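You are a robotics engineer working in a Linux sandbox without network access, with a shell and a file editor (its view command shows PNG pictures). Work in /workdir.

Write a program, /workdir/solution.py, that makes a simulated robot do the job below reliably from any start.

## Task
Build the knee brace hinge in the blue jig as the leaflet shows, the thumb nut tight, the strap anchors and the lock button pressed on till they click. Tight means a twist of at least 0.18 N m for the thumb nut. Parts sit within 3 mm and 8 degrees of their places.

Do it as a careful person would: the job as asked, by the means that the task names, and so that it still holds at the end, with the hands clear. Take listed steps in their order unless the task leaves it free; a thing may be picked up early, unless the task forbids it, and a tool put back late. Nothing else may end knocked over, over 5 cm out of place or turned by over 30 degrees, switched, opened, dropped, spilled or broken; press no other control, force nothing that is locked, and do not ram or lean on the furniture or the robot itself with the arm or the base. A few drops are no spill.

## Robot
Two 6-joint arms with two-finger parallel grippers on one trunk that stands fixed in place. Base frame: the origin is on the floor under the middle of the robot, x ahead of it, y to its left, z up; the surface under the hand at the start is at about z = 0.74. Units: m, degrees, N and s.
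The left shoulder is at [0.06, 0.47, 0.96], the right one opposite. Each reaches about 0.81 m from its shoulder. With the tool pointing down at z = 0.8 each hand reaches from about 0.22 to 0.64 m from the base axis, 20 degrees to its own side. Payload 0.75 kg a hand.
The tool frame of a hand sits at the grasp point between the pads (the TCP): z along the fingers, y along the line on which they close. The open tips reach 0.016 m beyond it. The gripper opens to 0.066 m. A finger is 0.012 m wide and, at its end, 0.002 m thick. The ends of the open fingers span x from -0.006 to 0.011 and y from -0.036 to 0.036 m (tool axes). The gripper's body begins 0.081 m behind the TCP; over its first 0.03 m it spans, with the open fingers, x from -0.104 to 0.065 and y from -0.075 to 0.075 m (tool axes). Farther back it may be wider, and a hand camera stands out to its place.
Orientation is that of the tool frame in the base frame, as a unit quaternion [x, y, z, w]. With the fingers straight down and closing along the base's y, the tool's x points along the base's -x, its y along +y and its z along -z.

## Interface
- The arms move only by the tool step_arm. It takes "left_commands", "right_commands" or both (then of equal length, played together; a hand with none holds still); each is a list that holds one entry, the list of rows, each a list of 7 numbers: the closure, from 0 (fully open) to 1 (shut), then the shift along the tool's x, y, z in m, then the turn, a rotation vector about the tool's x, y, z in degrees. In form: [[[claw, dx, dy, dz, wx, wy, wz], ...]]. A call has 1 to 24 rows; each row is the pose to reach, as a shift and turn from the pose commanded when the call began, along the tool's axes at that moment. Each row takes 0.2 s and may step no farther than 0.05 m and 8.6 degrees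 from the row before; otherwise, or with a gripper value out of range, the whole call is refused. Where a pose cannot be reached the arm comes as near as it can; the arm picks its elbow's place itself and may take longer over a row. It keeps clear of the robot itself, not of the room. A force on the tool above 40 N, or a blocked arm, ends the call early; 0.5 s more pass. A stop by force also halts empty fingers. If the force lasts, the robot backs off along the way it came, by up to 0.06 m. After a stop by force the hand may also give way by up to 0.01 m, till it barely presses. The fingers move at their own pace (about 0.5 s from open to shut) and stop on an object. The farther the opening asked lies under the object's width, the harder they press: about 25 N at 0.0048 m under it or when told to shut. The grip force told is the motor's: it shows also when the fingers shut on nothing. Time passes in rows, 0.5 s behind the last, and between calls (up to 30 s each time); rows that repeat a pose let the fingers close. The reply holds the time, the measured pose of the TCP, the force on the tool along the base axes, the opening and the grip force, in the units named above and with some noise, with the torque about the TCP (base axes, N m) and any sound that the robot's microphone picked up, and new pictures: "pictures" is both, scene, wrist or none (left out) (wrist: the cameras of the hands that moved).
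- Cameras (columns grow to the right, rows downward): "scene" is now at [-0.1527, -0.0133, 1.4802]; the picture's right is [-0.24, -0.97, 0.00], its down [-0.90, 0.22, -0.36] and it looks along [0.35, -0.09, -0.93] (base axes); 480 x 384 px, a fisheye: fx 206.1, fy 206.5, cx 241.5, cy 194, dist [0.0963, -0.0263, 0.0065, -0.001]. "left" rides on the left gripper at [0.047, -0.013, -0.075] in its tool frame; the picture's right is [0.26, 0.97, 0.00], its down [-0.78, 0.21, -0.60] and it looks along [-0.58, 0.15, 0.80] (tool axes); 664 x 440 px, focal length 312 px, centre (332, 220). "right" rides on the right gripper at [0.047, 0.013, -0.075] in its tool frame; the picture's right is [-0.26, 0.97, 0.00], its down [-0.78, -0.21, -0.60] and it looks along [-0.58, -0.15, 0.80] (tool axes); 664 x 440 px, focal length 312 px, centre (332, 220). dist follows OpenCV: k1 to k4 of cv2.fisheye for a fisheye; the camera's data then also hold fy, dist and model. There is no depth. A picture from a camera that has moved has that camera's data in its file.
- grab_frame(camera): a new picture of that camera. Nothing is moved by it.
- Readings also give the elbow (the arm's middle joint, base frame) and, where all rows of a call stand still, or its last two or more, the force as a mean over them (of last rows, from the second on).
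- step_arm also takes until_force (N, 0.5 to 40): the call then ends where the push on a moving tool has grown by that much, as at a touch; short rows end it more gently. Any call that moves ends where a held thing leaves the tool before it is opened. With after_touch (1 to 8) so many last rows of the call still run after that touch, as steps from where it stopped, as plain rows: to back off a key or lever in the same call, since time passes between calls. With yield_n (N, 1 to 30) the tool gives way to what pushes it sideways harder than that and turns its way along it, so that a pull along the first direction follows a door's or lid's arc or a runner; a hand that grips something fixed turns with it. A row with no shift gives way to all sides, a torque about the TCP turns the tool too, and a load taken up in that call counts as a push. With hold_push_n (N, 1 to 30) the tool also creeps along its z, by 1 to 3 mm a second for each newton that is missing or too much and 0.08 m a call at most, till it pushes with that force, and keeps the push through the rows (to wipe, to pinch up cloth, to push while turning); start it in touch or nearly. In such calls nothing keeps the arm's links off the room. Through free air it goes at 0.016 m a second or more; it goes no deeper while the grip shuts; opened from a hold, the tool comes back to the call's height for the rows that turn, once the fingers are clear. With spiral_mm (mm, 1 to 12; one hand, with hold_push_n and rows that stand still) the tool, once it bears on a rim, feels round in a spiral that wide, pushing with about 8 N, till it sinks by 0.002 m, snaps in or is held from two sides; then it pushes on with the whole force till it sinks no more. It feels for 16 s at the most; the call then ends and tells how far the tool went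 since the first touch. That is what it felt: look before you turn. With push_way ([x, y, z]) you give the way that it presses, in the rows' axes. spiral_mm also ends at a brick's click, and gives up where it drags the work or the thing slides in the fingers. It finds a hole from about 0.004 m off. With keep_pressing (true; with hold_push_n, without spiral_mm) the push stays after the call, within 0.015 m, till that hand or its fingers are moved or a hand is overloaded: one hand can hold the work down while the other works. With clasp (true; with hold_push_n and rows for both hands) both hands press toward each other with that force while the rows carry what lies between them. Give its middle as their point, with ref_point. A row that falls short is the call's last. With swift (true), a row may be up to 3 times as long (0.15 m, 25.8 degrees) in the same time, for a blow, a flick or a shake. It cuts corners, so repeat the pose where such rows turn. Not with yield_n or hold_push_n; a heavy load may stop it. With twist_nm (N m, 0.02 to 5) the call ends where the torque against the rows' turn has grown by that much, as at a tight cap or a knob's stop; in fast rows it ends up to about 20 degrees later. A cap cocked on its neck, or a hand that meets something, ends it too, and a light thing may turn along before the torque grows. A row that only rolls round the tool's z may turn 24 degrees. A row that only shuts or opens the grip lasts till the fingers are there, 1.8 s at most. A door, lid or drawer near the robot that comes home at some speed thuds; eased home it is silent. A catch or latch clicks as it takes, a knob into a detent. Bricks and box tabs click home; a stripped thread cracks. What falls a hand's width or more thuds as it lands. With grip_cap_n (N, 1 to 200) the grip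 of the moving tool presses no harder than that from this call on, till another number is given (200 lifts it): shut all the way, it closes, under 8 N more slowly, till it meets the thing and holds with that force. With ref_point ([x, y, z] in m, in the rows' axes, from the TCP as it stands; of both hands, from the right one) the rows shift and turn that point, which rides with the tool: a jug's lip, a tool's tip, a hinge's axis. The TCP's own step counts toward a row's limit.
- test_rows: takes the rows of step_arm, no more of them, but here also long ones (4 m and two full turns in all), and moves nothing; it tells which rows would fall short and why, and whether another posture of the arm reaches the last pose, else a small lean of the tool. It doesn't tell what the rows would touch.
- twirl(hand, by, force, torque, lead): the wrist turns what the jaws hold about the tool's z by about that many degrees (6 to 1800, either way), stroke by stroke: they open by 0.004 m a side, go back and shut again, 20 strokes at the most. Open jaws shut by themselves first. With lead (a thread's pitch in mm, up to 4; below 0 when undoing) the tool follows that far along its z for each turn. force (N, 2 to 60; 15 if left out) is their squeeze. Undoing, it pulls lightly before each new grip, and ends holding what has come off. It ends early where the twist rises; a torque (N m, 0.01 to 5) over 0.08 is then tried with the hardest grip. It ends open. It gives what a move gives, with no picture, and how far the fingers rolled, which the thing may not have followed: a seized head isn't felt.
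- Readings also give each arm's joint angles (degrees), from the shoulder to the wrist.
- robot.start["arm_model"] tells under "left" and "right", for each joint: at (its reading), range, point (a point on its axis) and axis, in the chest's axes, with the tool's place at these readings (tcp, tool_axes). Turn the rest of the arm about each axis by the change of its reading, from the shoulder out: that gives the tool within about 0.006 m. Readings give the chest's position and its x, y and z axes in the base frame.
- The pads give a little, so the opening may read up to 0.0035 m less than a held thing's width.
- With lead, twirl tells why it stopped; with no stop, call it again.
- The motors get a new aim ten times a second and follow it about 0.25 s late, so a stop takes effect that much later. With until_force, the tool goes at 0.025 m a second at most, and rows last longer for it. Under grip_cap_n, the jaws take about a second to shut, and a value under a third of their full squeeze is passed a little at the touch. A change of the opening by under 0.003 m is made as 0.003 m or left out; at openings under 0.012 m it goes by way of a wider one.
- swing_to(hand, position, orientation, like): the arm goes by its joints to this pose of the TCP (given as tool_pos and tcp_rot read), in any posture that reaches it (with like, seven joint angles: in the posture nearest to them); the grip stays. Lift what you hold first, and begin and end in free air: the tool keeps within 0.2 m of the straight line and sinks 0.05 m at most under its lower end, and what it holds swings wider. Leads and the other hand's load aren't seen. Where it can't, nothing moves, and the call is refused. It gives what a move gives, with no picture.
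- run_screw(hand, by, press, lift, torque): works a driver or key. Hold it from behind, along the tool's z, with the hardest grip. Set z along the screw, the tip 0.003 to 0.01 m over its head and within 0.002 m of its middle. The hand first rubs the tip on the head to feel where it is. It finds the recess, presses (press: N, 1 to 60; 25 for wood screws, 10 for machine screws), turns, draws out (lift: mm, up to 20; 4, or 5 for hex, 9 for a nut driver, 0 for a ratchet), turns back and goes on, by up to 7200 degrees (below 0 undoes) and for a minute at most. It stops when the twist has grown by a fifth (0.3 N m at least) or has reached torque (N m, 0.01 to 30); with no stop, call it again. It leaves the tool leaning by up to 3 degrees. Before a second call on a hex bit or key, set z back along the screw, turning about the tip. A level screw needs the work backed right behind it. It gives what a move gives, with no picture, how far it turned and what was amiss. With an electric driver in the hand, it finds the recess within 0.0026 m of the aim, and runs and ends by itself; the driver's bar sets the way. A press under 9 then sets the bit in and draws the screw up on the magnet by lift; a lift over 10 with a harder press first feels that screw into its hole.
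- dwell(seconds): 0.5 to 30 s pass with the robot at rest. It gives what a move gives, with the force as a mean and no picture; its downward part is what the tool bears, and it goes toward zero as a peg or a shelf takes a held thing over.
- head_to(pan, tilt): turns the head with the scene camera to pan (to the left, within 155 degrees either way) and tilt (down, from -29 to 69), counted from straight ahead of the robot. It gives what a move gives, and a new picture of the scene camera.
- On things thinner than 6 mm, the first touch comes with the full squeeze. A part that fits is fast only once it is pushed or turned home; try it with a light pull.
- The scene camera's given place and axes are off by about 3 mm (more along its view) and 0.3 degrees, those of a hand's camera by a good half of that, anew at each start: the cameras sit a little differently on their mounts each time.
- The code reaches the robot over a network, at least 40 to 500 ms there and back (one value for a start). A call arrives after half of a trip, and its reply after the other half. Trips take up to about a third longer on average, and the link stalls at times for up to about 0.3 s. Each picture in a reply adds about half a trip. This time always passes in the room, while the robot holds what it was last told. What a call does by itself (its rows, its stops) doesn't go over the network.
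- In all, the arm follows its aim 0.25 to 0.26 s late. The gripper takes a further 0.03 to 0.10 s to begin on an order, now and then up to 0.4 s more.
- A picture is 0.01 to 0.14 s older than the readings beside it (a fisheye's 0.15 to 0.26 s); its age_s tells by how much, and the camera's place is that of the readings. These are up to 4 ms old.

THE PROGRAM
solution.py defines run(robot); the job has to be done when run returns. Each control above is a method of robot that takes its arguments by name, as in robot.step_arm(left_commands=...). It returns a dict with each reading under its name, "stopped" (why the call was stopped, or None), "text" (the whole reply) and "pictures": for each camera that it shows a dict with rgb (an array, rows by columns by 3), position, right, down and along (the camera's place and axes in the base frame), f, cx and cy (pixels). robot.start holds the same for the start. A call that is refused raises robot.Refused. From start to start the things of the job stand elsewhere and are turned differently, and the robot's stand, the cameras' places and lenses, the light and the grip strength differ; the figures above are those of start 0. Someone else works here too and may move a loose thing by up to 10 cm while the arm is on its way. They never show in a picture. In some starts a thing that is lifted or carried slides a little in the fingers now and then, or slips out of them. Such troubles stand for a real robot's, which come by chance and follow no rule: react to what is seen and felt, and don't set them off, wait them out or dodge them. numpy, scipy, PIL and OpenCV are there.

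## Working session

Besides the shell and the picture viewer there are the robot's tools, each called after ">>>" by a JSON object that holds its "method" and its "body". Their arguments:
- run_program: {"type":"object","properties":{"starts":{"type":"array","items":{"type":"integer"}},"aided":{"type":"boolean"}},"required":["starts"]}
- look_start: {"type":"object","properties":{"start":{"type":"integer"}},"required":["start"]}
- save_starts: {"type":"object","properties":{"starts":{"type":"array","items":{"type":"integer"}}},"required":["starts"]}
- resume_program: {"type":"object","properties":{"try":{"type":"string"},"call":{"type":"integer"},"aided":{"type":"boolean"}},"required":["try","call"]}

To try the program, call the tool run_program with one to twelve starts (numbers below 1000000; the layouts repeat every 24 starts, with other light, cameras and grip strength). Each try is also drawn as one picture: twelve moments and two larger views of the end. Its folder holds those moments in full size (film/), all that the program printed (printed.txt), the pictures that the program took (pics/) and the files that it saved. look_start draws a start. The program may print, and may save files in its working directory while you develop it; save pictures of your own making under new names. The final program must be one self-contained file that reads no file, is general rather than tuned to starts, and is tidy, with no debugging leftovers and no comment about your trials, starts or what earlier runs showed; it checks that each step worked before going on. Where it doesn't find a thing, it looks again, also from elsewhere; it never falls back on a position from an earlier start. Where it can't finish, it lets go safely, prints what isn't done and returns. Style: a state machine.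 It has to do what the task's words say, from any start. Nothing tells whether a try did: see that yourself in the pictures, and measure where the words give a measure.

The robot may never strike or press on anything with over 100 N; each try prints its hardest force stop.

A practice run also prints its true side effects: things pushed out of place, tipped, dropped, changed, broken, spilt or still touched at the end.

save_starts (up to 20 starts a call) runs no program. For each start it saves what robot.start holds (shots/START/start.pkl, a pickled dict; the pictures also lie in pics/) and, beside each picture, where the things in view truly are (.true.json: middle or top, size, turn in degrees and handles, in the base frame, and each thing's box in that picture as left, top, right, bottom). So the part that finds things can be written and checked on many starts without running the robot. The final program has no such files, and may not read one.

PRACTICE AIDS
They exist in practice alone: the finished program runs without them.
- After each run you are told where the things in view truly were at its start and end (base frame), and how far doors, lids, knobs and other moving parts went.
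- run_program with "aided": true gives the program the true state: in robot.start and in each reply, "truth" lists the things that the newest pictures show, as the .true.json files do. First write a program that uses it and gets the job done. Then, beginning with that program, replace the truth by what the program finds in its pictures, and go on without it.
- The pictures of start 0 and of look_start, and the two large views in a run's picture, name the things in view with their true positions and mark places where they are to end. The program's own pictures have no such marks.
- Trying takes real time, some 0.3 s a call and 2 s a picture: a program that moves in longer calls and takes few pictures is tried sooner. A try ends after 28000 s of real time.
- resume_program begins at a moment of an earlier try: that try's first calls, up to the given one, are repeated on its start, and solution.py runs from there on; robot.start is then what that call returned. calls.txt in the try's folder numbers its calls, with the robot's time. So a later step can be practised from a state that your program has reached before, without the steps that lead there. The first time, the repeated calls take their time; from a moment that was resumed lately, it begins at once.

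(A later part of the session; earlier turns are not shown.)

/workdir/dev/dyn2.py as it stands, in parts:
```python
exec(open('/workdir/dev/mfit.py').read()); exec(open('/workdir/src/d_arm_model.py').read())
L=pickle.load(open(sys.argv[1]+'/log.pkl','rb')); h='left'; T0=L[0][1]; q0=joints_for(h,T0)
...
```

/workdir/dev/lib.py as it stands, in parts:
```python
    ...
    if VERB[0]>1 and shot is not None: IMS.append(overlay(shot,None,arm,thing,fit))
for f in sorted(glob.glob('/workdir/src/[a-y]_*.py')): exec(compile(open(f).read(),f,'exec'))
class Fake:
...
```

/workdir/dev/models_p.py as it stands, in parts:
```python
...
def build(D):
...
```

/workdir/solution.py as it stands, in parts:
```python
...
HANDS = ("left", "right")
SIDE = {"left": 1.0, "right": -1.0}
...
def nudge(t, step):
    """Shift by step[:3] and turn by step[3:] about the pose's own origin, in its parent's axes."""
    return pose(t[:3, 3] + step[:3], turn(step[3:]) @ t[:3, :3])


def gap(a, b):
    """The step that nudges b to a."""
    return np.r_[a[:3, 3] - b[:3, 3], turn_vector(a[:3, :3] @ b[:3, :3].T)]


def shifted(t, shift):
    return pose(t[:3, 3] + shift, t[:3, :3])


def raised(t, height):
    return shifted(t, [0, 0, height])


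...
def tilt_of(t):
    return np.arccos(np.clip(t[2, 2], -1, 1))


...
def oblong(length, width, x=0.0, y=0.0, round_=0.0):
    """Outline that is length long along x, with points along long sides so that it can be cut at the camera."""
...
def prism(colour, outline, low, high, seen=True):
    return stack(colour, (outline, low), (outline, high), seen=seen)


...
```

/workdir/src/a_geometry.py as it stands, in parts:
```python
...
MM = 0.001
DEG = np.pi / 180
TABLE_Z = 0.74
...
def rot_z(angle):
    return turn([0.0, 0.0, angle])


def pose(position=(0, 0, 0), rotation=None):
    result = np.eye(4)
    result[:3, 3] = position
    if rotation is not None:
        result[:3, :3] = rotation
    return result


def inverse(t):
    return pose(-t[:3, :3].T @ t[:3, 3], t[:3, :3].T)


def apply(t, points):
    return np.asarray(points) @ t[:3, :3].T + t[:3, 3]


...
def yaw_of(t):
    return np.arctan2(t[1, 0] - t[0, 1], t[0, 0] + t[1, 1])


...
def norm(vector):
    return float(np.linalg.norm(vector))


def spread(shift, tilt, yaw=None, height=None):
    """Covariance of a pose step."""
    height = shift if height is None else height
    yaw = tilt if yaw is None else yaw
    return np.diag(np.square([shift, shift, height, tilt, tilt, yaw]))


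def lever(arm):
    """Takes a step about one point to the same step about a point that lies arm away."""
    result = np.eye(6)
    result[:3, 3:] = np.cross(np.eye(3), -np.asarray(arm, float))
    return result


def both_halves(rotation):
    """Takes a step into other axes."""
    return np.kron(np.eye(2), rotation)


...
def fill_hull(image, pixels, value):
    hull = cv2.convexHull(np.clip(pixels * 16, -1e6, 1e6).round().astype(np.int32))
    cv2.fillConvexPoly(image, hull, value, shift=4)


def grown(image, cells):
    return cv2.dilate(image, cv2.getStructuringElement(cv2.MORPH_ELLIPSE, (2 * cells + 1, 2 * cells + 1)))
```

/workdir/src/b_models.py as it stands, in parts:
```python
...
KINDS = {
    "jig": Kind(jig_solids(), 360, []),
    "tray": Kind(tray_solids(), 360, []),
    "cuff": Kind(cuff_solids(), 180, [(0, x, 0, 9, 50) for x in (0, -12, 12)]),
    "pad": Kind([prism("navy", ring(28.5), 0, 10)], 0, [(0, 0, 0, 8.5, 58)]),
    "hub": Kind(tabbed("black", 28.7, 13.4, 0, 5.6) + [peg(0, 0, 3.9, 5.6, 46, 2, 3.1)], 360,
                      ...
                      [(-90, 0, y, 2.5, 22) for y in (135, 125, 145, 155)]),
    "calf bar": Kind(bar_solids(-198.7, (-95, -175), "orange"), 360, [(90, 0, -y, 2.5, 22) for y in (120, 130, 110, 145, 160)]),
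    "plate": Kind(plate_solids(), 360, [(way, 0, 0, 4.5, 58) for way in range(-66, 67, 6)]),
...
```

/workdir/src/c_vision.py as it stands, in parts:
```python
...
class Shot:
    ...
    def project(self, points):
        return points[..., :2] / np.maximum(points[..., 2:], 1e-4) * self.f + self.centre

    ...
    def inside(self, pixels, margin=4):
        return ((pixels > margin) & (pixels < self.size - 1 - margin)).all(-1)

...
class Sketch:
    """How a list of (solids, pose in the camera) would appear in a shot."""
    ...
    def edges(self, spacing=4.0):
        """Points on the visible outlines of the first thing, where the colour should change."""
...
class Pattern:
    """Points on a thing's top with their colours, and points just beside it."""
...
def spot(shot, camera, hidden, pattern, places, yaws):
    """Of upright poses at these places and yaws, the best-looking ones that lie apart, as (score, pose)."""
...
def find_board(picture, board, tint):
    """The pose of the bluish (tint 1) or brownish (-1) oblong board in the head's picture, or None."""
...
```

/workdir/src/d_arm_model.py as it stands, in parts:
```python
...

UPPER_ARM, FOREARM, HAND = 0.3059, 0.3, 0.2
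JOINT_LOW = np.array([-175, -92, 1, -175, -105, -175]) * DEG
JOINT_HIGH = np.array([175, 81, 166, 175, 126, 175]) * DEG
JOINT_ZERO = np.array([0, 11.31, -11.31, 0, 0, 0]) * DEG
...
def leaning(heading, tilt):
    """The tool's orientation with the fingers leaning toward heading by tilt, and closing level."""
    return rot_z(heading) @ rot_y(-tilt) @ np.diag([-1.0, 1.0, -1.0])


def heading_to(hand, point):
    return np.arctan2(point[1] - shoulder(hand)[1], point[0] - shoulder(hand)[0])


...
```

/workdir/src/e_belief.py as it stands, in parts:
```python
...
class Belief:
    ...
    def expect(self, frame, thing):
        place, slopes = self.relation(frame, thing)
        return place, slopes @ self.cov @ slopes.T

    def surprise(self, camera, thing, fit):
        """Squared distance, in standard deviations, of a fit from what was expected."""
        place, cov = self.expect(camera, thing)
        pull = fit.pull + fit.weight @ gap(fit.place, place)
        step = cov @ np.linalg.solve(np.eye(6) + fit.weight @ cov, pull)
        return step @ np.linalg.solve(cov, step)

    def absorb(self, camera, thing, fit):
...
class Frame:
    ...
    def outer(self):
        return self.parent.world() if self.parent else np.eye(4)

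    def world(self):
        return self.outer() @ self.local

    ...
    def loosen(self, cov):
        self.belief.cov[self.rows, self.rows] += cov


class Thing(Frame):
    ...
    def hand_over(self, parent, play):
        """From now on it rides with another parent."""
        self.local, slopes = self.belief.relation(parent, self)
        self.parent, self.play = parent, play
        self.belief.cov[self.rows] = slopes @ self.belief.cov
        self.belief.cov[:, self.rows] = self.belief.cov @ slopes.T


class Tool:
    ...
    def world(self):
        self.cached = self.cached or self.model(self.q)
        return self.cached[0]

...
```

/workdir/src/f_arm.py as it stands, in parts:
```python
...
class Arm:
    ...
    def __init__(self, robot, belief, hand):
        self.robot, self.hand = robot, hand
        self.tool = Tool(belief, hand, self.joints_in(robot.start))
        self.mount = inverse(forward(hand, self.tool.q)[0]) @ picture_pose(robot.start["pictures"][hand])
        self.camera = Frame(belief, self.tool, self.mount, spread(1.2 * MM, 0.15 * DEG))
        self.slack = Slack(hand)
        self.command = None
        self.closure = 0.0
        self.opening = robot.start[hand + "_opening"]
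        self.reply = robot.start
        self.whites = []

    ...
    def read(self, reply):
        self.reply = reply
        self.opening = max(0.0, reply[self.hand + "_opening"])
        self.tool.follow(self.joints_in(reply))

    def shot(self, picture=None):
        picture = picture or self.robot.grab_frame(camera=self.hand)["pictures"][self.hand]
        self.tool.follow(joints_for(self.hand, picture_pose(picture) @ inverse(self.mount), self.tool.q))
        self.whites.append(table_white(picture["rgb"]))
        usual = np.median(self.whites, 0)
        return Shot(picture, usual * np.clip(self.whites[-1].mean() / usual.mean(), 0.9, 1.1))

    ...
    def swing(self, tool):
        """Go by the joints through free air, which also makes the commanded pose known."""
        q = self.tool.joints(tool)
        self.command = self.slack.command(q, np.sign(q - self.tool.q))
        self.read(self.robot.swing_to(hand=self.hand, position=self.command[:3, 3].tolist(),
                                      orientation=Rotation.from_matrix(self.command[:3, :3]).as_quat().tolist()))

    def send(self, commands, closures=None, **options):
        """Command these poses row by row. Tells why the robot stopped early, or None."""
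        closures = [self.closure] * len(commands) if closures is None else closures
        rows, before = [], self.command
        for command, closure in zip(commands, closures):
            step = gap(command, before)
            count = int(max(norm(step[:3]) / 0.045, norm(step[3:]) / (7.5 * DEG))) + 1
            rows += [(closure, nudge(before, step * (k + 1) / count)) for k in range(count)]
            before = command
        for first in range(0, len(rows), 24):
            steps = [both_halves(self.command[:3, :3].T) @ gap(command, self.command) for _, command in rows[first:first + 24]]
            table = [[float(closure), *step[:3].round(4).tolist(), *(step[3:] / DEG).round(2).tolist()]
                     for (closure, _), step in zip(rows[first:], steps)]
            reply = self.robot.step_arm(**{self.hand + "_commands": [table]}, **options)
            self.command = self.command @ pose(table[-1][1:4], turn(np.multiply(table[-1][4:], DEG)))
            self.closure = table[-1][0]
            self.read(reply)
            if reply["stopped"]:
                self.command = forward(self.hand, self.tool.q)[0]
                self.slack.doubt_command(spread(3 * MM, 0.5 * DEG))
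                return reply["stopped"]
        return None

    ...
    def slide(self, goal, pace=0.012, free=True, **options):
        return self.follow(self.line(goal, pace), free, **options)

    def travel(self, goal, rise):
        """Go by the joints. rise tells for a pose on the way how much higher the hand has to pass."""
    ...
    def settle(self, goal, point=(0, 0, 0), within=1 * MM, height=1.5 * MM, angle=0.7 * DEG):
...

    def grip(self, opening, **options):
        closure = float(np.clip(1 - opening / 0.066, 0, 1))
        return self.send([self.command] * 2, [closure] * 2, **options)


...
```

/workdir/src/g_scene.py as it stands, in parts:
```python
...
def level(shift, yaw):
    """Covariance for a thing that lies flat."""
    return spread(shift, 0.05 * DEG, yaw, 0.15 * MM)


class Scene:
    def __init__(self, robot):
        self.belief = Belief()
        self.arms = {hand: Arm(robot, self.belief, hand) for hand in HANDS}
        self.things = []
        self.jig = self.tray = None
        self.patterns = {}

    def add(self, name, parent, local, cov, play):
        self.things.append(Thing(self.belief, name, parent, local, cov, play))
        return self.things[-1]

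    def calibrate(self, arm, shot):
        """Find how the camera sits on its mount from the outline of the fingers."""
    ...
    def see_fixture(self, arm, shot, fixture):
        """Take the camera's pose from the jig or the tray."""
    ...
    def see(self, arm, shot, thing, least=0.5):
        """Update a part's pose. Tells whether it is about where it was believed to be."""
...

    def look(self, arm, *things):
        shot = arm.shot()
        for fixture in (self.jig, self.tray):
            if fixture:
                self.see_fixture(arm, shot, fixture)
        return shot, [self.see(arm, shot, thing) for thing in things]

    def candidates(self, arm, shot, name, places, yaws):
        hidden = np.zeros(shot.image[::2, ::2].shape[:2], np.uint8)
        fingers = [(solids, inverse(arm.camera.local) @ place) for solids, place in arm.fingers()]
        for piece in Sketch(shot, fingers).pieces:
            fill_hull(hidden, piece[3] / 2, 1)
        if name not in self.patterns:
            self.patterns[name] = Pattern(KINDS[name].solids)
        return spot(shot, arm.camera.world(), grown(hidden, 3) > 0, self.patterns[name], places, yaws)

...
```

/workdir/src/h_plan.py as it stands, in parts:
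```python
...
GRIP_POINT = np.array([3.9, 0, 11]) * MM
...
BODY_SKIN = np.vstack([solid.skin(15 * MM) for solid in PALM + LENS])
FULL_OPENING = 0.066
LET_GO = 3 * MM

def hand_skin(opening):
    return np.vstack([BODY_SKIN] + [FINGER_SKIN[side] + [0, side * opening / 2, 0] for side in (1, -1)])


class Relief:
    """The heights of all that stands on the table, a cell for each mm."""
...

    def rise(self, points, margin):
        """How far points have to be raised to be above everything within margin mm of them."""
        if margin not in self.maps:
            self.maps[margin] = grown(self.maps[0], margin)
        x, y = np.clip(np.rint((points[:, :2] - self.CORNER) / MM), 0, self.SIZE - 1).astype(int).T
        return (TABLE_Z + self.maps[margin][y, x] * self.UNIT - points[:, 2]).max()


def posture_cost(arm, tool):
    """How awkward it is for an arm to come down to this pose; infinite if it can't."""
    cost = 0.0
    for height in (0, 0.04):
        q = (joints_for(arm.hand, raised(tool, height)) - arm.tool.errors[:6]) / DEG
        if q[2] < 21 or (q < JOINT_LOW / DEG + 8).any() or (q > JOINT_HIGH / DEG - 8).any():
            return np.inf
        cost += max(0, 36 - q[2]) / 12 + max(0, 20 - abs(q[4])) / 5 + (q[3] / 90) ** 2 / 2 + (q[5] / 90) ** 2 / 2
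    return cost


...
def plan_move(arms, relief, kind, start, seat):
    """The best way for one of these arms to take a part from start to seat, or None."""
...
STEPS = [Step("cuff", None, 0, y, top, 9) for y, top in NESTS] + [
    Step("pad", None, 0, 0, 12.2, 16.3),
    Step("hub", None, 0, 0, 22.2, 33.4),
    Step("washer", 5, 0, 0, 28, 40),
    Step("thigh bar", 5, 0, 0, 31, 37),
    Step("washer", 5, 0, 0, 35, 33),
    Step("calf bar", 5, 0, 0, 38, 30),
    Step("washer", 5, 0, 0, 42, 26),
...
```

```bash
cd /workdir && python3 - <<'E'
import pickle
d=pickle.load(open('shots/11/start.pkl','rb'))
m=d['arm_model']['right']
print(type(m), [ (j['range']) for j in (m['joints'] if 'joints' in m else m)] if True else '')
E
python3 - <<'E'
s=open('/workdir/src/h_plan.py').read()
s=s.replace("if q[2] < 21 or (q < JOINT_LOW / DEG + 8).any() or (q > JOINT_HIGH / DEG - 8).any():","if (q < JOINT_LOW).any() or (q > JOINT_HIGH).any():")
s=s.replace("cost += max(0, 36 - q[2]) / 12 +","cost += max(0, q[1] - 77) / 3 + max(0, 36 - q[2]) / 12 +")
open('/workdir/src/h_plan.py','w').write(s)
s=open('/workdir/src/d_arm_model.py').read()
s=s.replace("JOINT_LOW = np.array([-175, -92, 1, -175, -105, -175]) * DEG","JOINT_LOW = np.array([-170, -85, 19, -170, -98, -170])")
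s=s.replace("JOINT_HIGH = np.array([175, 81, 166, 175, 126, 175]) * DEG","JOINT_HIGH = np.array([170, 81.5, 160, 170, 120, 170])")
open('/workdir/src/d_arm_model.py','w').write(s)
E
cd /workdir; python3 dev/t_plan.py $(seq 0 19) | sed 's/ | ancho:-//g; s/washe/w/g; s/ | /|/g'
```

```text
0 1 cuff:l c2 t15 -22>-1 d0|cuff:l c4 t15 -20>-1 d0|cuff:r c5 t43 4>-1 d0|cuff:r c2 t15 18>-1 d0|pad:l c7 t39 11>-9 d1|hub:l c4 t35 -36>-37 d0|w:l c6 t35 -66>-41 d6|thigh:l c5 t23 -92>-91 d0|w:l c6 t35 -42>-41 d6|calf :r c7 t39 88>89 d5|w:l c6 t35 -74>-41 d6|plate:r c4 t47 46>47 d0|green:l c3 t31 -58>-41 d1|red p:l c4 t35 -58>-57 d3|nut:r c5 t43 -8>44 d0|butto:NONE|ancho:l c2 t15 11>-1 d0
1 1 cuff:l c2 t15 -2>-1 d0|cuff:l c4 t15 -3>-1 d0|cuff:r c5 t43 7>-1 d0|cuff:r c2 t15 -3>-1 d0|pad:l c8 t43 -19>-9 d4|hub:l c4 t39 -32>-25 d0|w:l c6 t39 -64>-41 d6|thigh:l c5 t23 -90>-91 d0|w:l c6 t35 -40>-41 d6|calf :r c7 t39 90>89 d5|w:l c7 t35 -80>-41 d6|plate:r c4 t47 36>35 d0|green:l c3 t31 -56>-41 d1|red p:l c4 t35 -64>-57 d3|nut:r c5 t43 37>44 d0|butto:-|ancho:l c1 t15 -12>-1 d0
2 1 cuff:l c2 t15 -13>0 d0|cuff:l c4 t19 31>0 d0|cuff:r c4 t39 24>0 d0|cuff:r c2 t15 -3>0 d0|pad:l c10 t43 -42>-16 d7|hub:l c4 t43 -11>-24 d0|w:l c6 t39 -64>-40 d6|thigh:l c5 t27 -90>-90 d0|w:l c6 t39 -64>-40 d6|calf :r c8 t43 90>90 d5|w:l c7 t39 -32>-40 d6|plate:r c4 t47 36>36 d0|green:l c3 t35 -56>-40 d1|red p:l c5 t39 -56>-56 d4|nut:r c4 t43 32>45 d0|butto:NONE
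3 1 cuff:l c2 t15 0>-1 d0|cuff:l c4 t39 -3>-1 d0|cuff:r c5 t39 21>-1 d0|cuff:r c2 t15 7>-1 d0|pad:l c9 t51 -31>-9 d6|hub:l c4 t39 -24>-31 d0|w:l c6 t39 -68>-41 d6|thigh:l c5 t23 -94>-91 d0|w:l c6 t39 -68>-41 d6|calf :r c7 t39 86>89 d5|w:l c7 t39 -36>-41 d6|plate:r c4 t47 32>35 d0|green:l c3 t31 -60>-41 d1|red p:l c5 t35 -60>-57 d3|nut:r c5 t43 -8>44 d0|butto:NONE
4 1 cuff:l c2 t15 -5>0 d0|cuff:l c3 t15 23>0 d0|cuff:r c4 t39 -7>0 d0|cuff:r c1 t15 14>0 d0|pad:l c8 t39 -27>-16 d6|hub:l c5 t39 -53>-18 d0|w:l c6 t39 -64>-40 d6|thigh:l c4 t23 -90>-90 d0|w:l c6 t35 -56>-40 d6|calf :r c7 t35 90>90 d5|w:l c6 t35 -40>-40 d6|plate:r c4 t47 36>36 d0|green:l c3 t31 -56>-40 d1|red p:l c4 t35 -64>-56 d3|nut:r c5 t43 44>45 d0|butto:NONE
5 1 cuff:l c2 t15 4>-1 d0|cuff:l c4 t39 -4>-1 d0|cuff:r c5 t39 28>-1 d0|cuff:r c1 t15 14>-1 d0|pad:l c8 t39 -19>-17 d8|hub:l c4 t43 -9>-43 d0|w:l c6 t39 -62>-41 d6|thigh:l c5 t23 -88>-91 d0|w:l c6 t35 -46>-41 d6|calf :r c8 t35 92>89 d5|w:l c6 t35 -38>-41 d6|plate:r c4 t47 50>47 d0|green:l c3 t31 -54>-41 d1|red p:l c5 t39 -62>-65 d3|nut:r c5 t43 64>44 d0|butto:NONE
6 1 cuff:l c2 t15 -2>-1 d0|cuff:l c4 t39 15>-1 d0|cuff:r c5 t35 35>-1 d0|cuff:r c2 t15 0>-1 d0|pad:l c9 t43 12>-9 d2|hub:l c4 t39 -35>-37 d0|w:l c6 t39 -64>-41 d6|thigh:l c5 t23 -90>-91 d0|w:l c6 t39 -32>-41 d6|calf :r c7 t43 90>89 d5|w:l c7 t39 -32>-41 d6|plate:r c4 t47 36>35 d0|green:l c3 t31 -56>-41 d1|red p:l c5 t39 -64>-57 d4|nut:r c4 t43 33>44 d0|butto:NONE
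7 1 cuff:l c2 t15 6>-1 d0|cuff:l c5 t39 1>-1 d0|cuff:r c4 t39 8>-1 d0|cuff:r c2 t15 0>-1 d0|pad:l c9 t47 -79>-9 d0|hub:l c4 t47 -2>-31 d0|w:l c6 t39 -62>-41 d6|thigh:l c6 t27 -88>-91 d0|w:l c7 t39 -70>-41 d6|calf :r c8 t39 92>89 d5|w:l c7 t39 -78>-41 d6|plate:r c4 t47 44>41 d0|green:l c3 t35 -62>-41 d1|red p:l c5 t39 -62>-57 d4|nut:r c4 t47 13>44 d0|butto:NONE
8 1 cuff:l c2 t15 2>-1 d0|cuff:l c4 t35 17>-1 d0|cuff:r c4 t39 22>-1 d0|cuff:r c3 t15 -6>-1 d0|pad:l c10 t43 5>-17 d8|hub:l c4 t39 -27>-37 d0|w:l c6 t39 -39>-41 d6|thigh:l c5 t27 -89>-91 d0|w:l c6 t43 -63>-41 d6|calf :r c7 t39 91>89 d5|w:l c7 t39 -71>-41 d6|plate:r c4 t47 37>35 d0|green:l c3 t35 -55>-41 d1|red p:r c5 t35 73>39 d1|nut:r c5 t47 46>44 d0|butto:NONE
9 1 cuff:l c2 t15 7>-1 d0|cuff:l c4 t15 11>-1 d0|cuff:r c4 t39 20>-1 d0|cuff:r c1 t15 15>-1 d0|pad:l c7 t39 -17>-9 d1|hub:l c4 t39 -29>-25 d0|w:l c6 t35 -47>-41 d6|thigh:l c5 t23 -89>-91 d0|w:l c6 t39 -63>-41 d6|calf :r c8 t39 91>89 d5|w:l c6 t35 -39>-41 d6|plate:r c4 t47 37>35 d0|green:l c3 t31 -55>-41 d1|red p:l c5 t39 -63>-57 d4|nut:r c4 t43 21>44 d0|butto:NONE
10 1 cuff:l c2 t15 10>-1 d0|cuff:l c4 t15 9>-1 d0|cuff:r c4 t39 -1>-1 d0|cuff:r c2 t15 4>-1 d0|pad:l c9 t43 9>-9 d4|hub:l c7 t51 -38>-7 d0|w:l c6 t39 -69>-41 d6|thigh:l c5 t23 -95>-91 d0|w:l c6 t35 -61>-41 d6|calf :r c7 t43 85>89 d5|w:l c7 t35 -37>-41 d6|plate:r c4 t47 31>35 d0|green:l c3 t31 -61>-41 d1|red p:l c5 t35 -61>-49 d4|nut:r c4 t39 2>44 d0|butto:NONE
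11 1 cuff:l c2 t15 15>-1 d0|cuff:l c3 t15 -4>-1 d0|cuff:r c6 t47 -2>-1 d0|cuff:r c4 t19 -24>-1 d0|pad:l c3 t31 -5>-9 d0|hub:l c3 t31 -20>-13 d0|w:l c5 t27 -49>-41 d6|thigh:l c3 t15 -91>-91 d0|w:l c5 t27 -49>-41 d6|calf :r c9 t39 89>89 d5|w:l c5 t27 -57>-41 d6|plate:l c5 t47 -55>-55 d0|green:l c2 t23 -57>-41 d1|red p:l c3 t27 -57>-57 d2|nut:r c8 t51 39>44 d0|butto:-|ancho:l c1 t15 10>-1 d0
12 1 cuff:l c1 t15 -7>-1 d0|cuff:l c4 t15 2>-1 d0|cuff:r c5 t43 11>-1 d0|cuff:r c2 t15 -11>-1 d0|pad:l c7 t43 -20>-9 d4|hub:l c4 t39 -15>-25 d0|w:l c6 t39 -64>-41 d6|thigh:l c5 t23 -90>-91 d0|w:l c6 t35 -40>-41 d6|calf :r c8 t35 90>89 d5|w:l c7 t35 -32>-41 d6|plate:r c4 t47 48>47 d0|green:l c3 t31 -56>-41 d1|red p:l c5 t39 -56>-65 d3|nut:r c5 t43 37>44 d0|butto:NONE|ancho:l c1 t15 -5>-1 d0
13 1 cuff:l c2 t15 15>0 d0|cuff:l c3 t15 0>0 d0|cuff:r c4 t39 -14>0 d0|cuff:r c2 t15 5>0 d0|pad:l c7 t39 7>-8 d1|hub:l c4 t39 -26>-30 d0|w:l c6 t35 -66>-40 d6|thigh:l c4 t19 -92>-90 d0|w:l c6 t35 -66>-40 d6|calf :r c8 t31 88>90 d5|w:l c6 t35 -74>-40 d6|plate:r c4 t47 34>36 d0|green:l c3 t27 -58>-40 d1|red p:l c4 t35 -58>-56 d3|nut:r c5 t43 -4>45 d0|butto:NONE
14 1 cuff:l c1 t15 -4>-1 d0|cuff:l c4 t39 3>-1 d0|cuff:r c5 t39 -15>-1 d0|cuff:r c2 t15 11>-1 d0|pad:l c9 t43 -39>-9 d4|hub:l c4 t39 -16>-31 d0|w:l c6 t39 -69>-41 d6|thigh:l c5 t23 -95>-91 d0|w:l c6 t35 -45>-41 d6|calf :r c8 t43 85>89 d5|w:l c7 t35 -37>-41 d6|plate:r c4 t47 31>35 d0|green:l c3 t31 -61>-41 d1|red p:l c5 t35 -61>-49 d4|nut:r c5 t39 47>44 d0|butto:NONE
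15 1 cuff:l c2 t15 5>-1 d0|cuff:l c4 t19 -38>-1 d0|cuff:r c4 t39 1>-1 d0|cuff:r c1 t15 11>-1 d0|pad:l c8 t43 -23>-17 d8|hub:l c5 t47 -13>-13 d0|w:l c6 t39 -60>-41 d6|thigh:l c5 t23 -86>-91 d0|w:l c6 t35 -52>-41 d6|calf :r c8 t31 94>89 d5|w:l c7 t35 -36>-41 d6|plate:r c5 t43 58>53 d0|green:l c3 t31 -60>-41 d1|red p:r c4 t31 68>39 d1|nut:r c4 t39 15>44 d0|butto:NONE
16 1 cuff:l c2 t15 -2>0 d0|cuff:l c4 t39 -3>0 d0|cuff:r c4 t39 6>0 d0|cuff:r c2 t15 -3>0 d0|pad:l c8 t43 0>-16 d7|hub:l c4 t39 -27>-30 d0|w:l c6 t39 -64>-40 d6|thigh:l c5 t23 -90>-90 d0|w:l c6 t39 -64>-40 d6|calf :r c8 t43 90>90 d5|w:l c7 t39 -32>-40 d6|plate:r c4 t47 36>36 d0|green:l c3 t31 -56>-40 d1|red p:l c5 t39 -56>-64 d3|nut:r c4 t43 15>45 d0|butto:NONE
17 1 cuff:l c2 t15 7>0 d0|cuff:l c4 t39 2>0 d0|cuff:r c5 t43 -1>0 d0|cuff:r c2 t15 -16>0 d0|pad:l c9 t43 -23>-16 d7|hub:l c4 t39 -23>-36 d0|w:l c6 t39 -63>-40 d6|thigh:l c5 t27 -89>-90 d0|w:l c6 t39 -63>-40 d6|calf :r c9 t39 91>90 d5|w:l c7 t39 -31>-40 d6|plate:r c4 t47 49>48 d0|green:l c3 t35 -55>-40 d1|red p:l c5 t39 -55>-56 d4|nut:r c5 t43 -0>45 d0|butto:NONE|ancho:l c2 t15 6>0 d0
18 1 cuff:l c2 t15 6>-1 d0|cuff:l c4 t15 -14>-1 d0|cuff:r c5 t43 7>-1 d0|cuff:r c2 t15 7>-1 d0|pad:l c8 t39 -32>-9 d1|hub:l c4 t35 -14>-37 d0|w:l c6 t35 -47>-41 d6|thigh:l c5 t23 -89>-91 d0|w:l c6 t35 -63>-41 d6|calf :r c9 t35 91>89 d5|w:l c6 t35 -71>-41 d6|plate:r c4 t47 49>47 d0|green:l c3 t31 -55>-41 d1|red p:l c4 t35 -55>-57 d3|nut:r c7 t51 1>14 d0|butto:NONE
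19 1 cuff:l c2 t15 -1>-1 d0|cuff:l c3 t19 26>-1 d0|cuff:r c5 t43 4>-1 d0|cuff:r c2 t15 -6>-1 d0|pad:l c6 t39 2>-9 d1|hub:l c6 t51 -21>-7 d0|w:l c5 t35 -53>-41 d6|thigh:l c4 t23 -87>-91 d0|w:l c6 t35 -61>-41 d6|calf :r c8 t43 93>89 d5|w:l c6 t35 -69>-41 d6|plate:r c4 t47 45>41 d0|green:l c3 t31 -61>-41 d1|red p:l c4 t39 -61>-65 d2|nut:r c5 t47 7>44 d0|butto:NONETraceback (most recent call last):
  File "<stdin>", line 4, in <module>
TypeError: string indices must be integers, not 'str'
```

```bash
cd /workdir && python3 - <<'E'
import pickle
d=pickle.load(open('shots/11/start.pkl','rb'))
print(str(d['arm_model']['right'])[:1500])
E
sed -i 's/for y in (120, 130, 110, 145, 160)/for y in (135, 125, 115, 145, 160)/' src/b_models.py
python3 - <<'E'
s=open('/workdir/src/g_scene.py').read()
a=s.index('    def candidates')
s=s[:a]+'''    def hidden(self, arm, shot):
        """For every second pixel, whether the camera's own fingers are in the way."""
        mask = np.zeros(shot.image[::2, ::2].shape[:2], np.uint8)
        fingers = [(solids, inverse(arm.camera.local) @ place) for solids, place in arm.fingers()]
        for piece in Sketch(shot, fingers).pieces:
            fill_hull(mask, piece[3] / 2, 1)
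        return grown(mask, 3) > 0

    def discover(self, arm, shot, names):
        """Parts of these names that stand in plain view where nothing is known to be, as (name, fit), best first."""
        camera, hidden = arm.camera.world(), self.hidden(arm, shot)
        view = inverse(camera)
        places = grid((0.3, 0.9), (-0.64, 0.64), 0.004, TABLE_Z)
        seen = apply(view, places)
        places = places[shot.inside(shot.project(seen)) & (seen[:, 2] > 0.03) & (np.linalg.norm(seen, axis=1) < 0.5)]
        relief = Relief(self.standing())
        places = places[relief.heights(places, 5) < TABLE_Z + MM]
        prior = both_halves(view[:3, :3]) @ spread(5 * MM, 0.7 * DEG, 8 * DEG, 1.5 * MM) @ both_halves(camera[:3, :3])
        found = []
        for name in names:
            kind = KINDS[name]
            pattern = self.patterns.setdefault(name, self.patterns.get(name) or Pattern(kind.solids))
            for score, place in spot(shot, camera, hidden, pattern, places, np.arange(0, kind.period or 1, 12) * DEG):
                fit = self.fit(arm, shot, kind.solids, view @ place, prior)
                outline = shot.project(apply(fit.place, np.vstack([solid.corners for solid in kind.solids])))
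                cells = np.clip(outline / 2, 0, np.array(hidden.shape[::-1]) - 1).astype(int)
                plain = np.mean(shot.inside(outline) & ~hidden[cells[:, 1], cells[:, 0]])
                LOG(f"  ? {name} {place[:2, 3].round(3)} score {score:.2f} support {fit.support:.2f} n{fit.count:.0f} plain {plain:.2f}")
                if fit.support > 0.6 and plain > 0.8:
                    found.append((fit.support + 0.3 * score, name, fit))
        return [(name, fit) for _, name, fit in sorted(found, key=lambda entry: -entry[0])]

    def take_stock(self, arm, shot, wanted):
        """Add to the known things those of the wanted names (a list, with repeats) that this shot shows."""
        wanted = list(wanted)
        for name, fit in self.discover(arm, shot, set(wanted)):
            place = arm.camera.world() @ fit.place
            if name in wanted and Relief(self.standing()).heights(place[None, :3, 3], 8)[0] < TABLE_Z + MM:
                wanted.remove(name)
                thing = self.add(name, None, pose([*place[:2, 3], TABLE_Z], rot_z(yaw_of(place))), level(0.02, 10 * DEG), LOOSE)
                self.belief.absorb(arm.camera, thing, fit)
                LOG(f"  + {name} {thing.world()[:2, 3].round(3)} {yaw_of(thing.world()) / DEG:.0f}", shot, arm, thing, fit)

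    def standing(self, *but):
        return [thing for thing in self.things if not (thing.lost or thing in but or isinstance(thing.parent, Tool))]


def grid(xs, ys, step, z):
    return np.array([(x, y, z) for x in np.arange(*xs, step) for y in np.arange(*ys, step)])
'''
s=s.replace('''class Scene:''','''LOOSE = level(4 * MM, 8 * DEG)


class Scene:''')
open('/workdir/src/g_scene.py','w').write(s)
s=open('/workdir/src/h_plan.py').read()
a=s.index('    def rise'); b=s.index('def posture_cost')
s=s[:a]+'''    def heights(self, points, margin):
        """The top of all that is within margin mm of each point, seen from above."""
        if margin not in self.maps:
            self.maps[margin] = grown(self.maps[0], margin)
        x, y = np.clip(np.rint((points[:, :2] - self.CORNER) / MM), 0, self.SIZE - 1).astype(int).T
        return TABLE_Z + self.maps[margin][y, x] * self.UNIT

    def rise(self, points, margin):
        return (self.heights(points, margin) - points[:, 2]).max()


'''+s[b:]
open('/workdir/src/h_plan.py','w').write(s)
E
```

```text
{'at': [55.67, 33.79, 0.0, 57.81, 0.05, 89.85, 55.31], 'range': [[-175.0, 175.0], [-104.0, 70.0], [0.0, 0.0], [2.0, 178.0], [-175.0, 175.0], [-105.0, 126.0], [-175.0, 175.0]], 'point': [[0.06, -0.47, -0.048], [0.06, -0.47, 0.0], [0.06, -0.47, 0.0], [0.182, -0.2914, 0.2162], [0.2948, -0.1263, 0.2106], [0.3512, -0.0437, 0.2079], [0.3496, -0.0459, 0.1031]], 'axis': [[0.0, 0.0, 1.0], [-0.8258, 0.564, 0.0], [0.0, 0.0, 0.0], [-0.8258, 0.564, 0.0], [0.5638, 0.8254, -0.0279], [-0.8258, 0.564, 0.0008], [-0.0149, -0.0203, -0.9997]], 'slides': [False, False, False, False, False, False, False], 'tcp': [0.3482, -0.0478, 0.0082], 'tool_axes': [[-0.9999, -0.0053, 0.0142], [-0.0056, 0.9998, -0.0203], [-0.0141, -0.0203, -0.9997]]}
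```

```bash
cd /workdir && sed -i 's/\[170, 81.5, 160/[170, 81, 160/' src/d_arm_model.py && python3 - <<'E'
s=open('/workdir/src/g_scene.py').read()
s=s.replace("return shot, [self.see(arm, shot, thing) for thing in things]","return [self.see(arm, shot, thing) for thing in things]")
s=s.replace('''    def look(self, arm, *things):
        shot = arm.shot()
        for fixture in (self.jig, self.tray):
            if fixture:
                self.see_fixture(arm, shot, fixture)
''','''    def photograph(self, arm):
        shot = arm.shot()
        shot.anchored = any([self.see_fixture(arm, shot, fixture) for fixture in (self.jig, self.tray)])
        return shot

    def look(self, arm, *things):
        shot = self.photograph(arm)
''')
open('/workdir/src/g_scene.py','w').write(s)
s=open('/workdir/src/f_arm.py').read()
s=s.replace('''    def grip(self, opening, **options):
        closure = float(np.clip(1 - opening / 0.066, 0, 1))
        return self.send([self.command] * 2, [closure] * 2, **options)
''','''    def rise(self, height, pace=0.012, **options):
        return self.slide(raised(self.tool.world(), height), pace, **options)

    def open_on_the_way(self, opening):
        self.closure = float(np.clip(1 - opening / FULL_OPENING, 0, 1))

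    def grip(self, opening, **options):
        self.open_on_the_way(opening)
        return self.send([self.command] * 2, **options)
''')
s=s.replace('''    def send(self, commands, closures=None, **options):''','''    def send(self, commands, **options):''')
s=s.replace('''        closures = [self.closure] * len(commands) if closures is None else closures
''','')
s=s.replace("for command, closure in zip(commands, closures):","for command in commands:")
s=s.replace("rows += [(closure, nudge(before, step * (k + 1) / count)) for k in range(count)]","rows += [nudge(before, step * (k + 1) / count) for k in range(count)]")
s=s.replace("for _, command in rows[first:first + 24]]","for command in rows[first:first + 24]]")
s=s.replace('''            table = [[float(closure), *step[:3].round(4).tolist(), *(step[3:] / DEG).round(2).tolist()]
                     for (closure, _), step in zip(rows[first:], steps)]
''','''            table = [[self.closure, *step[:3].round(4).tolist(), *(step[3:] / DEG).round(2).tolist()] for step in steps]
''')
s=s.replace("            self.closure = table[-1][0]\n","")
open('/workdir/src/f_arm.py','w').write(s)
s=open('/workdir/src/h_plan.py').read()
s=s.replace("FULL_OPENING = 0.066\n","")
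open('/workdir/src/h_plan.py','w').write(s)
s=open('/workdir/src/d_arm_model.py').read()
s=s.replace("UPPER_ARM, FOREARM, HAND = 0.3059, 0.3, 0.2\n","UPPER_ARM, FOREARM, HAND, FULL_OPENING = 0.3059, 0.3, 0.2, 0.066\n")
open('/workdir/src/d_arm_model.py','w').write(s)
E
cat > src/i_job.py <<'E'


# ---------------------------------------------------------------- the job

HELD = spread(2.5 * MM, 6 * DEG)
SEATED = spread(0.8 * MM, 2 * DEG, 2 * DEG, 3 * MM)
ON_TRAY = level(1.5 * MM, 2 * DEG)
# Where the left hand looks for things (x, y, tilt of the hand, turn of the hand); the right one mirrors it.
VIEWS = ((0.46, 0.38, 0, 0), (0.69, 0.36, 15, 0), (0.58, 0.40, 5, 25), (0.77, 0.34, 22, -15), (0.58, 0.29, 5, -20),
         (0.45, 0.50, 0, 0), (0.72, 0.48, 18, 10), (0.68, 0.22, 20, 15), (0.42, 0.28, 0, 20))


def viewpoint(hand, x, y, tilt, swivel=0, distance=0.3):
    """The pose from which the hand's camera sees a point of the table clear of the fingers."""
    rotation = leaning(heading_to(hand, (x, y)) + swivel * DEG, tilt * DEG)
    seen = np.array([0.047, -0.013 * SIDE[hand], -0.075]) + distance * np.array([-0.38, 0.08 * SIDE[hand], 0.92])
    return pose([x, y, TABLE_Z] - rotation @ seen, rotation)


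def resting_pose(hand):
    return pose([0.34, 0.43 * SIDE[hand], 0.94], leaning(-0.15 * SIDE[hand], 0))


def backed(tool, up, back=0.0):
    way = -tool[:2, 0] / norm(tool[:2, 0])
    return shifted(tool, [*(-back * way), up])


class Job:
    """A state machine: each state is a method that returns the next one."""

    def __init__(self, robot):
        self.robot = robot
        self.scene = Scene(robot)
        self.arms = self.scene.arms
        self.placed = []
        self.part = self.plan = None
        self.tries = 0
        self.busy = set()

    @property
    def step(self):
        return STEPS[len(self.placed)]

    def run(self, state):
        while state:
            LOG("state", job=self, state=state)
            state = state()

    # ------------------------------------------------------------ helpers

    def go(self, arm, goal):
        """Travel to goal over everything, with the other arm out of the way."""
        for other in self.busy - {arm.hand}:
            self.busy.remove(other)
            self.cross(self.arms[other], resting_pose(other))
        self.busy.add(arm.hand)
        return self.cross(arm, goal)

    def cross(self, arm, goal):
        relief = Relief(self.scene.standing())
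        load = [hand_skin(arm.opening)[::3]]
        load += [apply(thing.local, solid.corners) for thing in self.scene.things if thing.parent is arm.tool for solid in thing.kind.solids]
        load = np.vstack(load)
        return arm.travel(goal, lambda tool: relief.rise(apply(tool, load), 15) + 0.014)

    def loose(self, name):
        return [thing for thing in self.scene.things if thing.name == name and not thing.lost and thing not in self.placed]

    def missing(self):
        names = [step.name for step in STEPS[len(self.placed):]]
        return [name for name in set(names) for _ in range(names.count(name) - len(self.loose(name)))]

    def seat(self):
        """Where the part of this step belongs."""
        step, jig = self.step, self.scene.jig
        base = np.eye(4) if step.on is None else self.placed[step.on].local
        x, y = base[:2, 3] + rot_z(yaw_of(base))[:2, :2] @ [step.x * MM, step.y * MM]
        return jig.world() @ pose([x, y, step.z * MM])

    def guides(self):
        """The placed parts whose pins or holes the part of this step has to meet."""
        cuffs = {"thigh bar": (0, 1), "calf bar": (2, 3)}.get(self.step.name, ())
        return [self.placed[k] for k in (self.step.on, *cuffs) if k is not None]

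    # ------------------------------------------------------------ states

    def start(self):
        for hand, arm in self.arms.items():
            self.scene.calibrate(arm, arm.shot(self.robot.start["pictures"][hand]))
            arm.swing(resting_pose(hand))
        for pan, tilt in ((0, 50), (10, 40), (-10, 60)):
            picture = self.robot.head_to(pan=pan, tilt=tilt)["pictures"]["scene"]
            jig, tray = (find_board(picture, KINDS[name].solids[0], tint) for name, tint in (("jig", 1), ("tray", -1)))
            if jig is not None and tray is not None:
                break
        else:
            return self.give_up
        rough = spread(6 * MM, 0.01 * DEG, 1.2 * DEG, 0.05 * MM)
        self.scene.jig, self.scene.tray = self.scene.add("jig", None, jig, rough, None), self.scene.add("tray", None, tray, rough, None)
        for name, *at in TRAY_PLACES:
            self.scene.add(name, self.scene.tray, pose(np.array(at) * MM), level(0.7 * MM, 0.3 * DEG), ON_TRAY)
        return self.survey

    def survey(self):
        """Each hand first finds its own errors by the jig and the tray, and then the loose parts on its side."""
        for hand in HANDS[::-1]:
            arm, side = self.arms[hand], SIDE[hand]
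            for x, y, tilt, swivel in ((0.5, 0.14, 0, 0), (0.52, 0.18, 10, -20), (0.5, 0.1, 0, 20)):
                self.go(arm, viewpoint(hand, x, y * side, tilt, swivel * side))
                if self.scene.photograph(arm).anchored:
                    break
            else:
                return self.give_up
            for x, y, tilt, swivel in VIEWS[:3]:
                self.go(arm, viewpoint(hand, x, y * side, tilt, swivel * side))
                self.scene.take_stock(arm, self.scene.photograph(arm), self.missing())
        LOG(f"missing {self.missing()}")
        return self.choose

    def search(self):
        for (x, y, tilt, swivel), hand in itertools.product(VIEWS, HANDS):
            arm, side = self.arms[hand], SIDE[hand]
            arm.open_on_the_way(FULL_OPENING)
            self.go(arm, viewpoint(hand, x, y * side, tilt, swivel * side))
            before = len(self.loose(self.step.name))
            self.scene.take_stock(arm, self.scene.photograph(arm), self.missing())
            if len(self.loose(self.step.name)) > before:
                return self.choose
        return self.give_up

    def choose(self):
        if len(self.placed) == len(STEPS):
            return self.finish
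        self.tries += 1
        if self.tries > 6:
            return self.give_up
        options = [(plan_move(self.arms.values(), Relief(self.scene.standing(part)), part.kind, part.world(), self.seat()), part)
                   for part in self.loose(self.step.name)]
        options = [option for option in options if option[0]]
        if not options:
            return self.search
        self.plan, self.part = min(options, key=lambda option: option[0].cost)
        self.part.local = inverse(self.part.outer()) @ self.plan.start
        LOG(f"plan {self.step.name} {self.plan.arm.hand} cost {self.plan.cost:.1f} tilt {180 - tilt_of(self.plan.hold) / DEG:.0f} drop {self.plan.drop / MM:.1f}")
        return self.pick

    def pick(self):
        part, plan, arm = self.part, self.plan, self.plan.arm

        def grasp(up=0.0, back=0.0):
            return backed(part.world() @ plan.hold, up, back)

        arm.open_on_the_way(plan.opening)
        self.go(arm, grasp(0.055, 0.035))
        for _ in range(2):
            if not self.scene.look(arm, part)[0]:
                part.lost = True
                arm.rise(0.03)
                return self.search
            arm.settle(grasp(0.017), GRIP_POINT, within=1.2 * MM)
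        arm.rise(grasp()[2, 3] - arm.tool.world()[2, 3], 0.008, free=False)
        LOG("grasp", arm=arm, goal=grasp())
        arm.grip(0)
        LOG(f"  opening {arm.opening / MM:.1f} of {plan.width / MM:.0f}")
        if not plan.width - 5 * MM < arm.opening < plan.width + 2 * MM:
            arm.grip(plan.opening)
            arm.rise(0.04)
            part.loosen(part.play)
            return self.choose
        part.hand_over(arm.tool, HELD)
        part.loosen(np.diag(np.square([0.4 * MM, 1.5 * MM, 0.4 * MM, 0.7 * DEG, 0.7 * DEG, 0.7 * DEG])))
        across = lever(GRIP_POINT - inverse(plan.hold)[:3, 3])[1] / (0.3 * MM)
        self.scene.belief.absorb(arm.tool, part, Fit(inverse(plan.hold), np.outer(across, across), np.zeros(6), 1, 1))
        arm.rise(0.03, free=False)
        return self.place

    def place(self):
        part, plan, arm, entry = self.part, self.plan, self.plan.arm, self.step.entry * MM
        twist = pose(rotation=rot_z(yaw_of(plan.seat) - yaw_of(self.seat())))

        def over(up, back=0.0):
            return backed(self.seat() @ twist @ inverse(part.local), up, back)

        self.go(arm, over(entry + 0.025, 0.03))
        self.scene.look(arm, *self.guides(), part)
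        for attempt in range(4):
            for _ in range(3):
                arm.settle(over(entry + 0.006), part.local[:3, 3], within=0.5 * MM, angle=0.4 * DEG)
                self.scene.look(arm, *self.guides(), part)
                LOG("hover", arm=arm, goal=over(entry + 0.006), point=part.local[:3, 3])
                if norm((part.world() - self.seat())[:2, 3]) < 0.7 * MM:
                    break
            depth = entry - 0.006
            arm.rise(over(depth)[2, 3] - arm.tool.world()[2, 3], 0.005, free=False)
            LOG("entry", arm=arm, goal=over(depth), point=part.local[:3, 3])
            self.scene.look(arm, part)
            LOG("entry", arm=arm, goal=over(depth), point=part.local[:3, 3])
            if arm.tool.world()[2, 3] - over(depth)[2, 3] < 0.003:
                break
            arm.rise(0.008, free=False)
            part.loosen(0.05 * HELD)
        else:
            return self.give_up
        arm.rise(over(plan.drop)[2, 3] - arm.tool.world()[2, 3], 0.008, free=False)
        LOG("seat", arm=arm, goal=over(plan.drop), point=part.local[:3, 3])
        arm.grip(plan.width + 2 * LET_GO)
        part.put(self.scene.jig, inverse(self.scene.jig.world()) @ self.seat() @ twist, spread(0.6 * MM, 0.3 * DEG, 1 * DEG, 0.3 * MM), SEATED)
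        arm.rise(max(0.02, entry - plan.drop + 0.01), free=False)
        arm.open_on_the_way(FULL_OPENING)
        self.go(arm, backed(arm.tool.world(), 0.015, 0.04))
        seen = self.scene.look(arm, part)
        LOG(f"placed {part.name} {seen} {(gap(part.world(), self.seat() @ twist) / ([MM] * 3 + [DEG] * 3)).round(1)}")
        self.placed.append(part)
        self.tries = 0
        return self.choose

    def finish(self):
        for hand in list(self.busy):
            self.cross(self.arms[hand], resting_pose(hand))

    def give_up(self):
        print("Not done:", ", ".join(step.name for step in STEPS[len(self.placed):]))
        return None


def run(robot):
    job = Job(robot)
    job.run(job.start)
E
cat > dev/z_dev.py <<'E'


# ======== DEV ONLY
import pickle, io, os, time, traceback
DEV = dict(calls=[], n=0, shot=None, im=None, t=0.0, cpu=time.process_time(), out=None)
np.set_printoptions(suppress=True, linewidth=200)

def say(text):
    if DEV['out'] is None: DEV['out'] = open('log.txt', 'w')
    DEV['out'].write(f"[{DEV['n']:3d} {DEV['t']:6.1f}] {text}\n"); DEV['out'].flush()

class Recorder:
    def __init__(s, robot): s.robot = robot; s.start = robot.start; s.Refused = robot.Refused
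    def __getattr__(s, name):
        def call(**kw):
            reply = getattr(s.robot, name)(**kw); DEV['n'] += 1; DEV['t'] = reply.get('t', DEV['t'])
            slim = dict(reply); slim['pictures'] = {c: {k: v for k, v in p.items() if k != 'rgb'} for c, p in reply.get('pictures', {}).items()}
            DEV['calls'].append((DEV['n'], name, kw, slim))
            extra = [l for l in reply['text'].split('\n') if l and not l.startswith(('t:', 'left', 'right', 'chest', 'head pan', 'truth')) and name != 'grab_frame']
            if extra or reply.get('stopped'): say(f"    ! {name} {reply.get('stopped')} {extra}"[:400])
            return reply
        return call

class Pk(pickle.Pickler):
    def persistent_id(s, o):
        if isinstance(o, Recorder): return 'robot'
        if isinstance(o, type) and globals().get(o.__name__) is o: return 'class:' + o.__name__
        if type(o).__name__ == 'Kind': return 'kind:' + [n for n, k in KINDS.items() if k is o][0]
    def reducer_override(s, o):
        if not isinstance(o, type) and globals().get(type(o).__name__) is type(o) and not isinstance(o, tuple):
            return object.__new__(type(o)).__reduce_ex__(1)[:2] + (o.__dict__,)
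        if isinstance(o, tuple) and hasattr(o, '_fields'): return type(o), tuple(o)
        return NotImplemented

def load_snapshot(path, robot):
    class Up(pickle.Unpickler):
        def persistent_load(s, i):
            return robot if i == 'robot' else KINDS[i[5:]] if i.startswith('kind:') else globals()[i[6:]]
    return Up(open(path, 'rb')).load()

def flush_overlay():
    if DEV['im'] is not None: cv2.imwrite(f"ov/{DEV['imn']:03d}.jpg", DEV['im'][::-1, ::-1], [1, 88]); DEV['im'] = None

def LOG(text, shot=None, arm=None, thing=None, fit=None, job=None, state=None, goal=None, point=None):
    if job is not None:
        flush_overlay(); os.makedirs('snap', exist_ok=True); job.scene.patterns = {}
        with open(f"snap/{DEV['n']:03d}_{state.__name__}.pkl", 'wb') as f: Pk(f).dump((job, state.__name__, DEV['n']))
        pickle.dump(DEV['calls'], open('calls.pkl', 'wb'))
        say(f"== {state.__name__} step {len(job.placed)} cpu {time.process_time() - DEV['cpu']:.0f}")
        if len(job.placed) >= DEV.get('stop', 99): raise StopIteration
        return
    if goal is not None:
        p = GRIP_POINT if point is None else point; T = arm.tool.world(); way = -goal[:2, 0] / norm(goal[:2, 0]); R = np.array([[*way, 0], [-way[1], way[0], 0], [0, 0, 1]])
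        text = f"  {text}: miss {(R @ (apply(T, p) - apply(goal, p)) / MM).round(1)} {(R @ gap(T, goal)[3:] / DEG).round(1)} F {(R @ arm.reply[arm.hand + '_force']).round(0)} open {arm.opening / MM:.1f}"
    if shot is not None:
        os.makedirs('ov', exist_ok=True)
        if shot is not DEV['shot']:
            flush_overlay(); DEV.update(shot=shot, imn=DEV['n'], im=np.clip(shot.image[..., ::-1] * 215, 0, 255).astype(np.uint8).copy())
        if DEV['im'] is not None:
            th = [(thing.kind.solids, fit.place)] + [(s, inverse(arm.camera.local) @ p) for s, p in arm.fingers()] + [([prism('table', oblong(3000, 3000), 900, 910, False)], np.eye(4))]
            e = Sketch(shot, th).edges(5); col = (0, 200, 0) if thing.name in ('jig', 'tray') else (0, 0, 255)
            for p in shot.project(apply(fit.place, e.point)): cv2.circle(DEV['im'], tuple(np.rint(p * 16).astype(int).tolist()), 8, col, -1, cv2.LINE_AA, 4)
        place, cov = thing.belief.expect(arm.camera, thing); Rw = arm.camera.world()[:3, :3]
        text += f" d {(both_halves(Rw) @ gap(fit.place, place) / ([MM] * 3 + [DEG] * 3)).round(1)} s {thing.belief.surprise(arm.camera, thing, fit):.0f}"
    say(text)

def run(robot):
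    robot = Recorder(robot); DEV.update(CONFIG)
    try:
        if DEV.get('snap'):
            job, state, DEV['n'] = load_snapshot(DEV['snap'], robot); state = getattr(job, DEV.get('state', state))
        else:
            job = Job(robot); state = job.start
        job.run(state)
    except StopIteration: pass
    except Exception:
        say(traceback.format_exc()); print(traceback.format_exc()[-600:])
    flush_overlay(); pickle.dump(DEV['calls'], open('calls.pkl', 'wb'))
    print('placed', len(job.placed), 't', DEV['t'], 'calls', DEV['n'], 'cpu', round(time.process_time() - DEV['cpu']))
E
cat > dev/build.py <<'E'
"""build.py [final | key=value ...]"""
import sys,glob,re
src=''.join(open(f).read() for f in sorted(glob.glob('/workdir/src/[a-y]_*.py')))
if sys.argv[1:]==['final']:
    src=re.sub(r'(?m)^\s*LOG\(.*\n','',src); assert 'LOG' not in src
else:
    cfg={k:(int(v) if v.lstrip('-').isdigit() else v) for k,v in (a.split('=') for a in sys.argv[1:])}
    src+=open('/workdir/dev/z_dev.py').read()+f'\nCONFIG = {cfg!r}\n'
    if 'extra' in cfg: src+=open(cfg['extra']).read()
compile(src,'solution.py','exec'); open('/workdir/solution.py','w').write(src); print(len(src.splitlines()),'lines')
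E
python3 dev/build.py stop=2
```

```text
1593 lines
```

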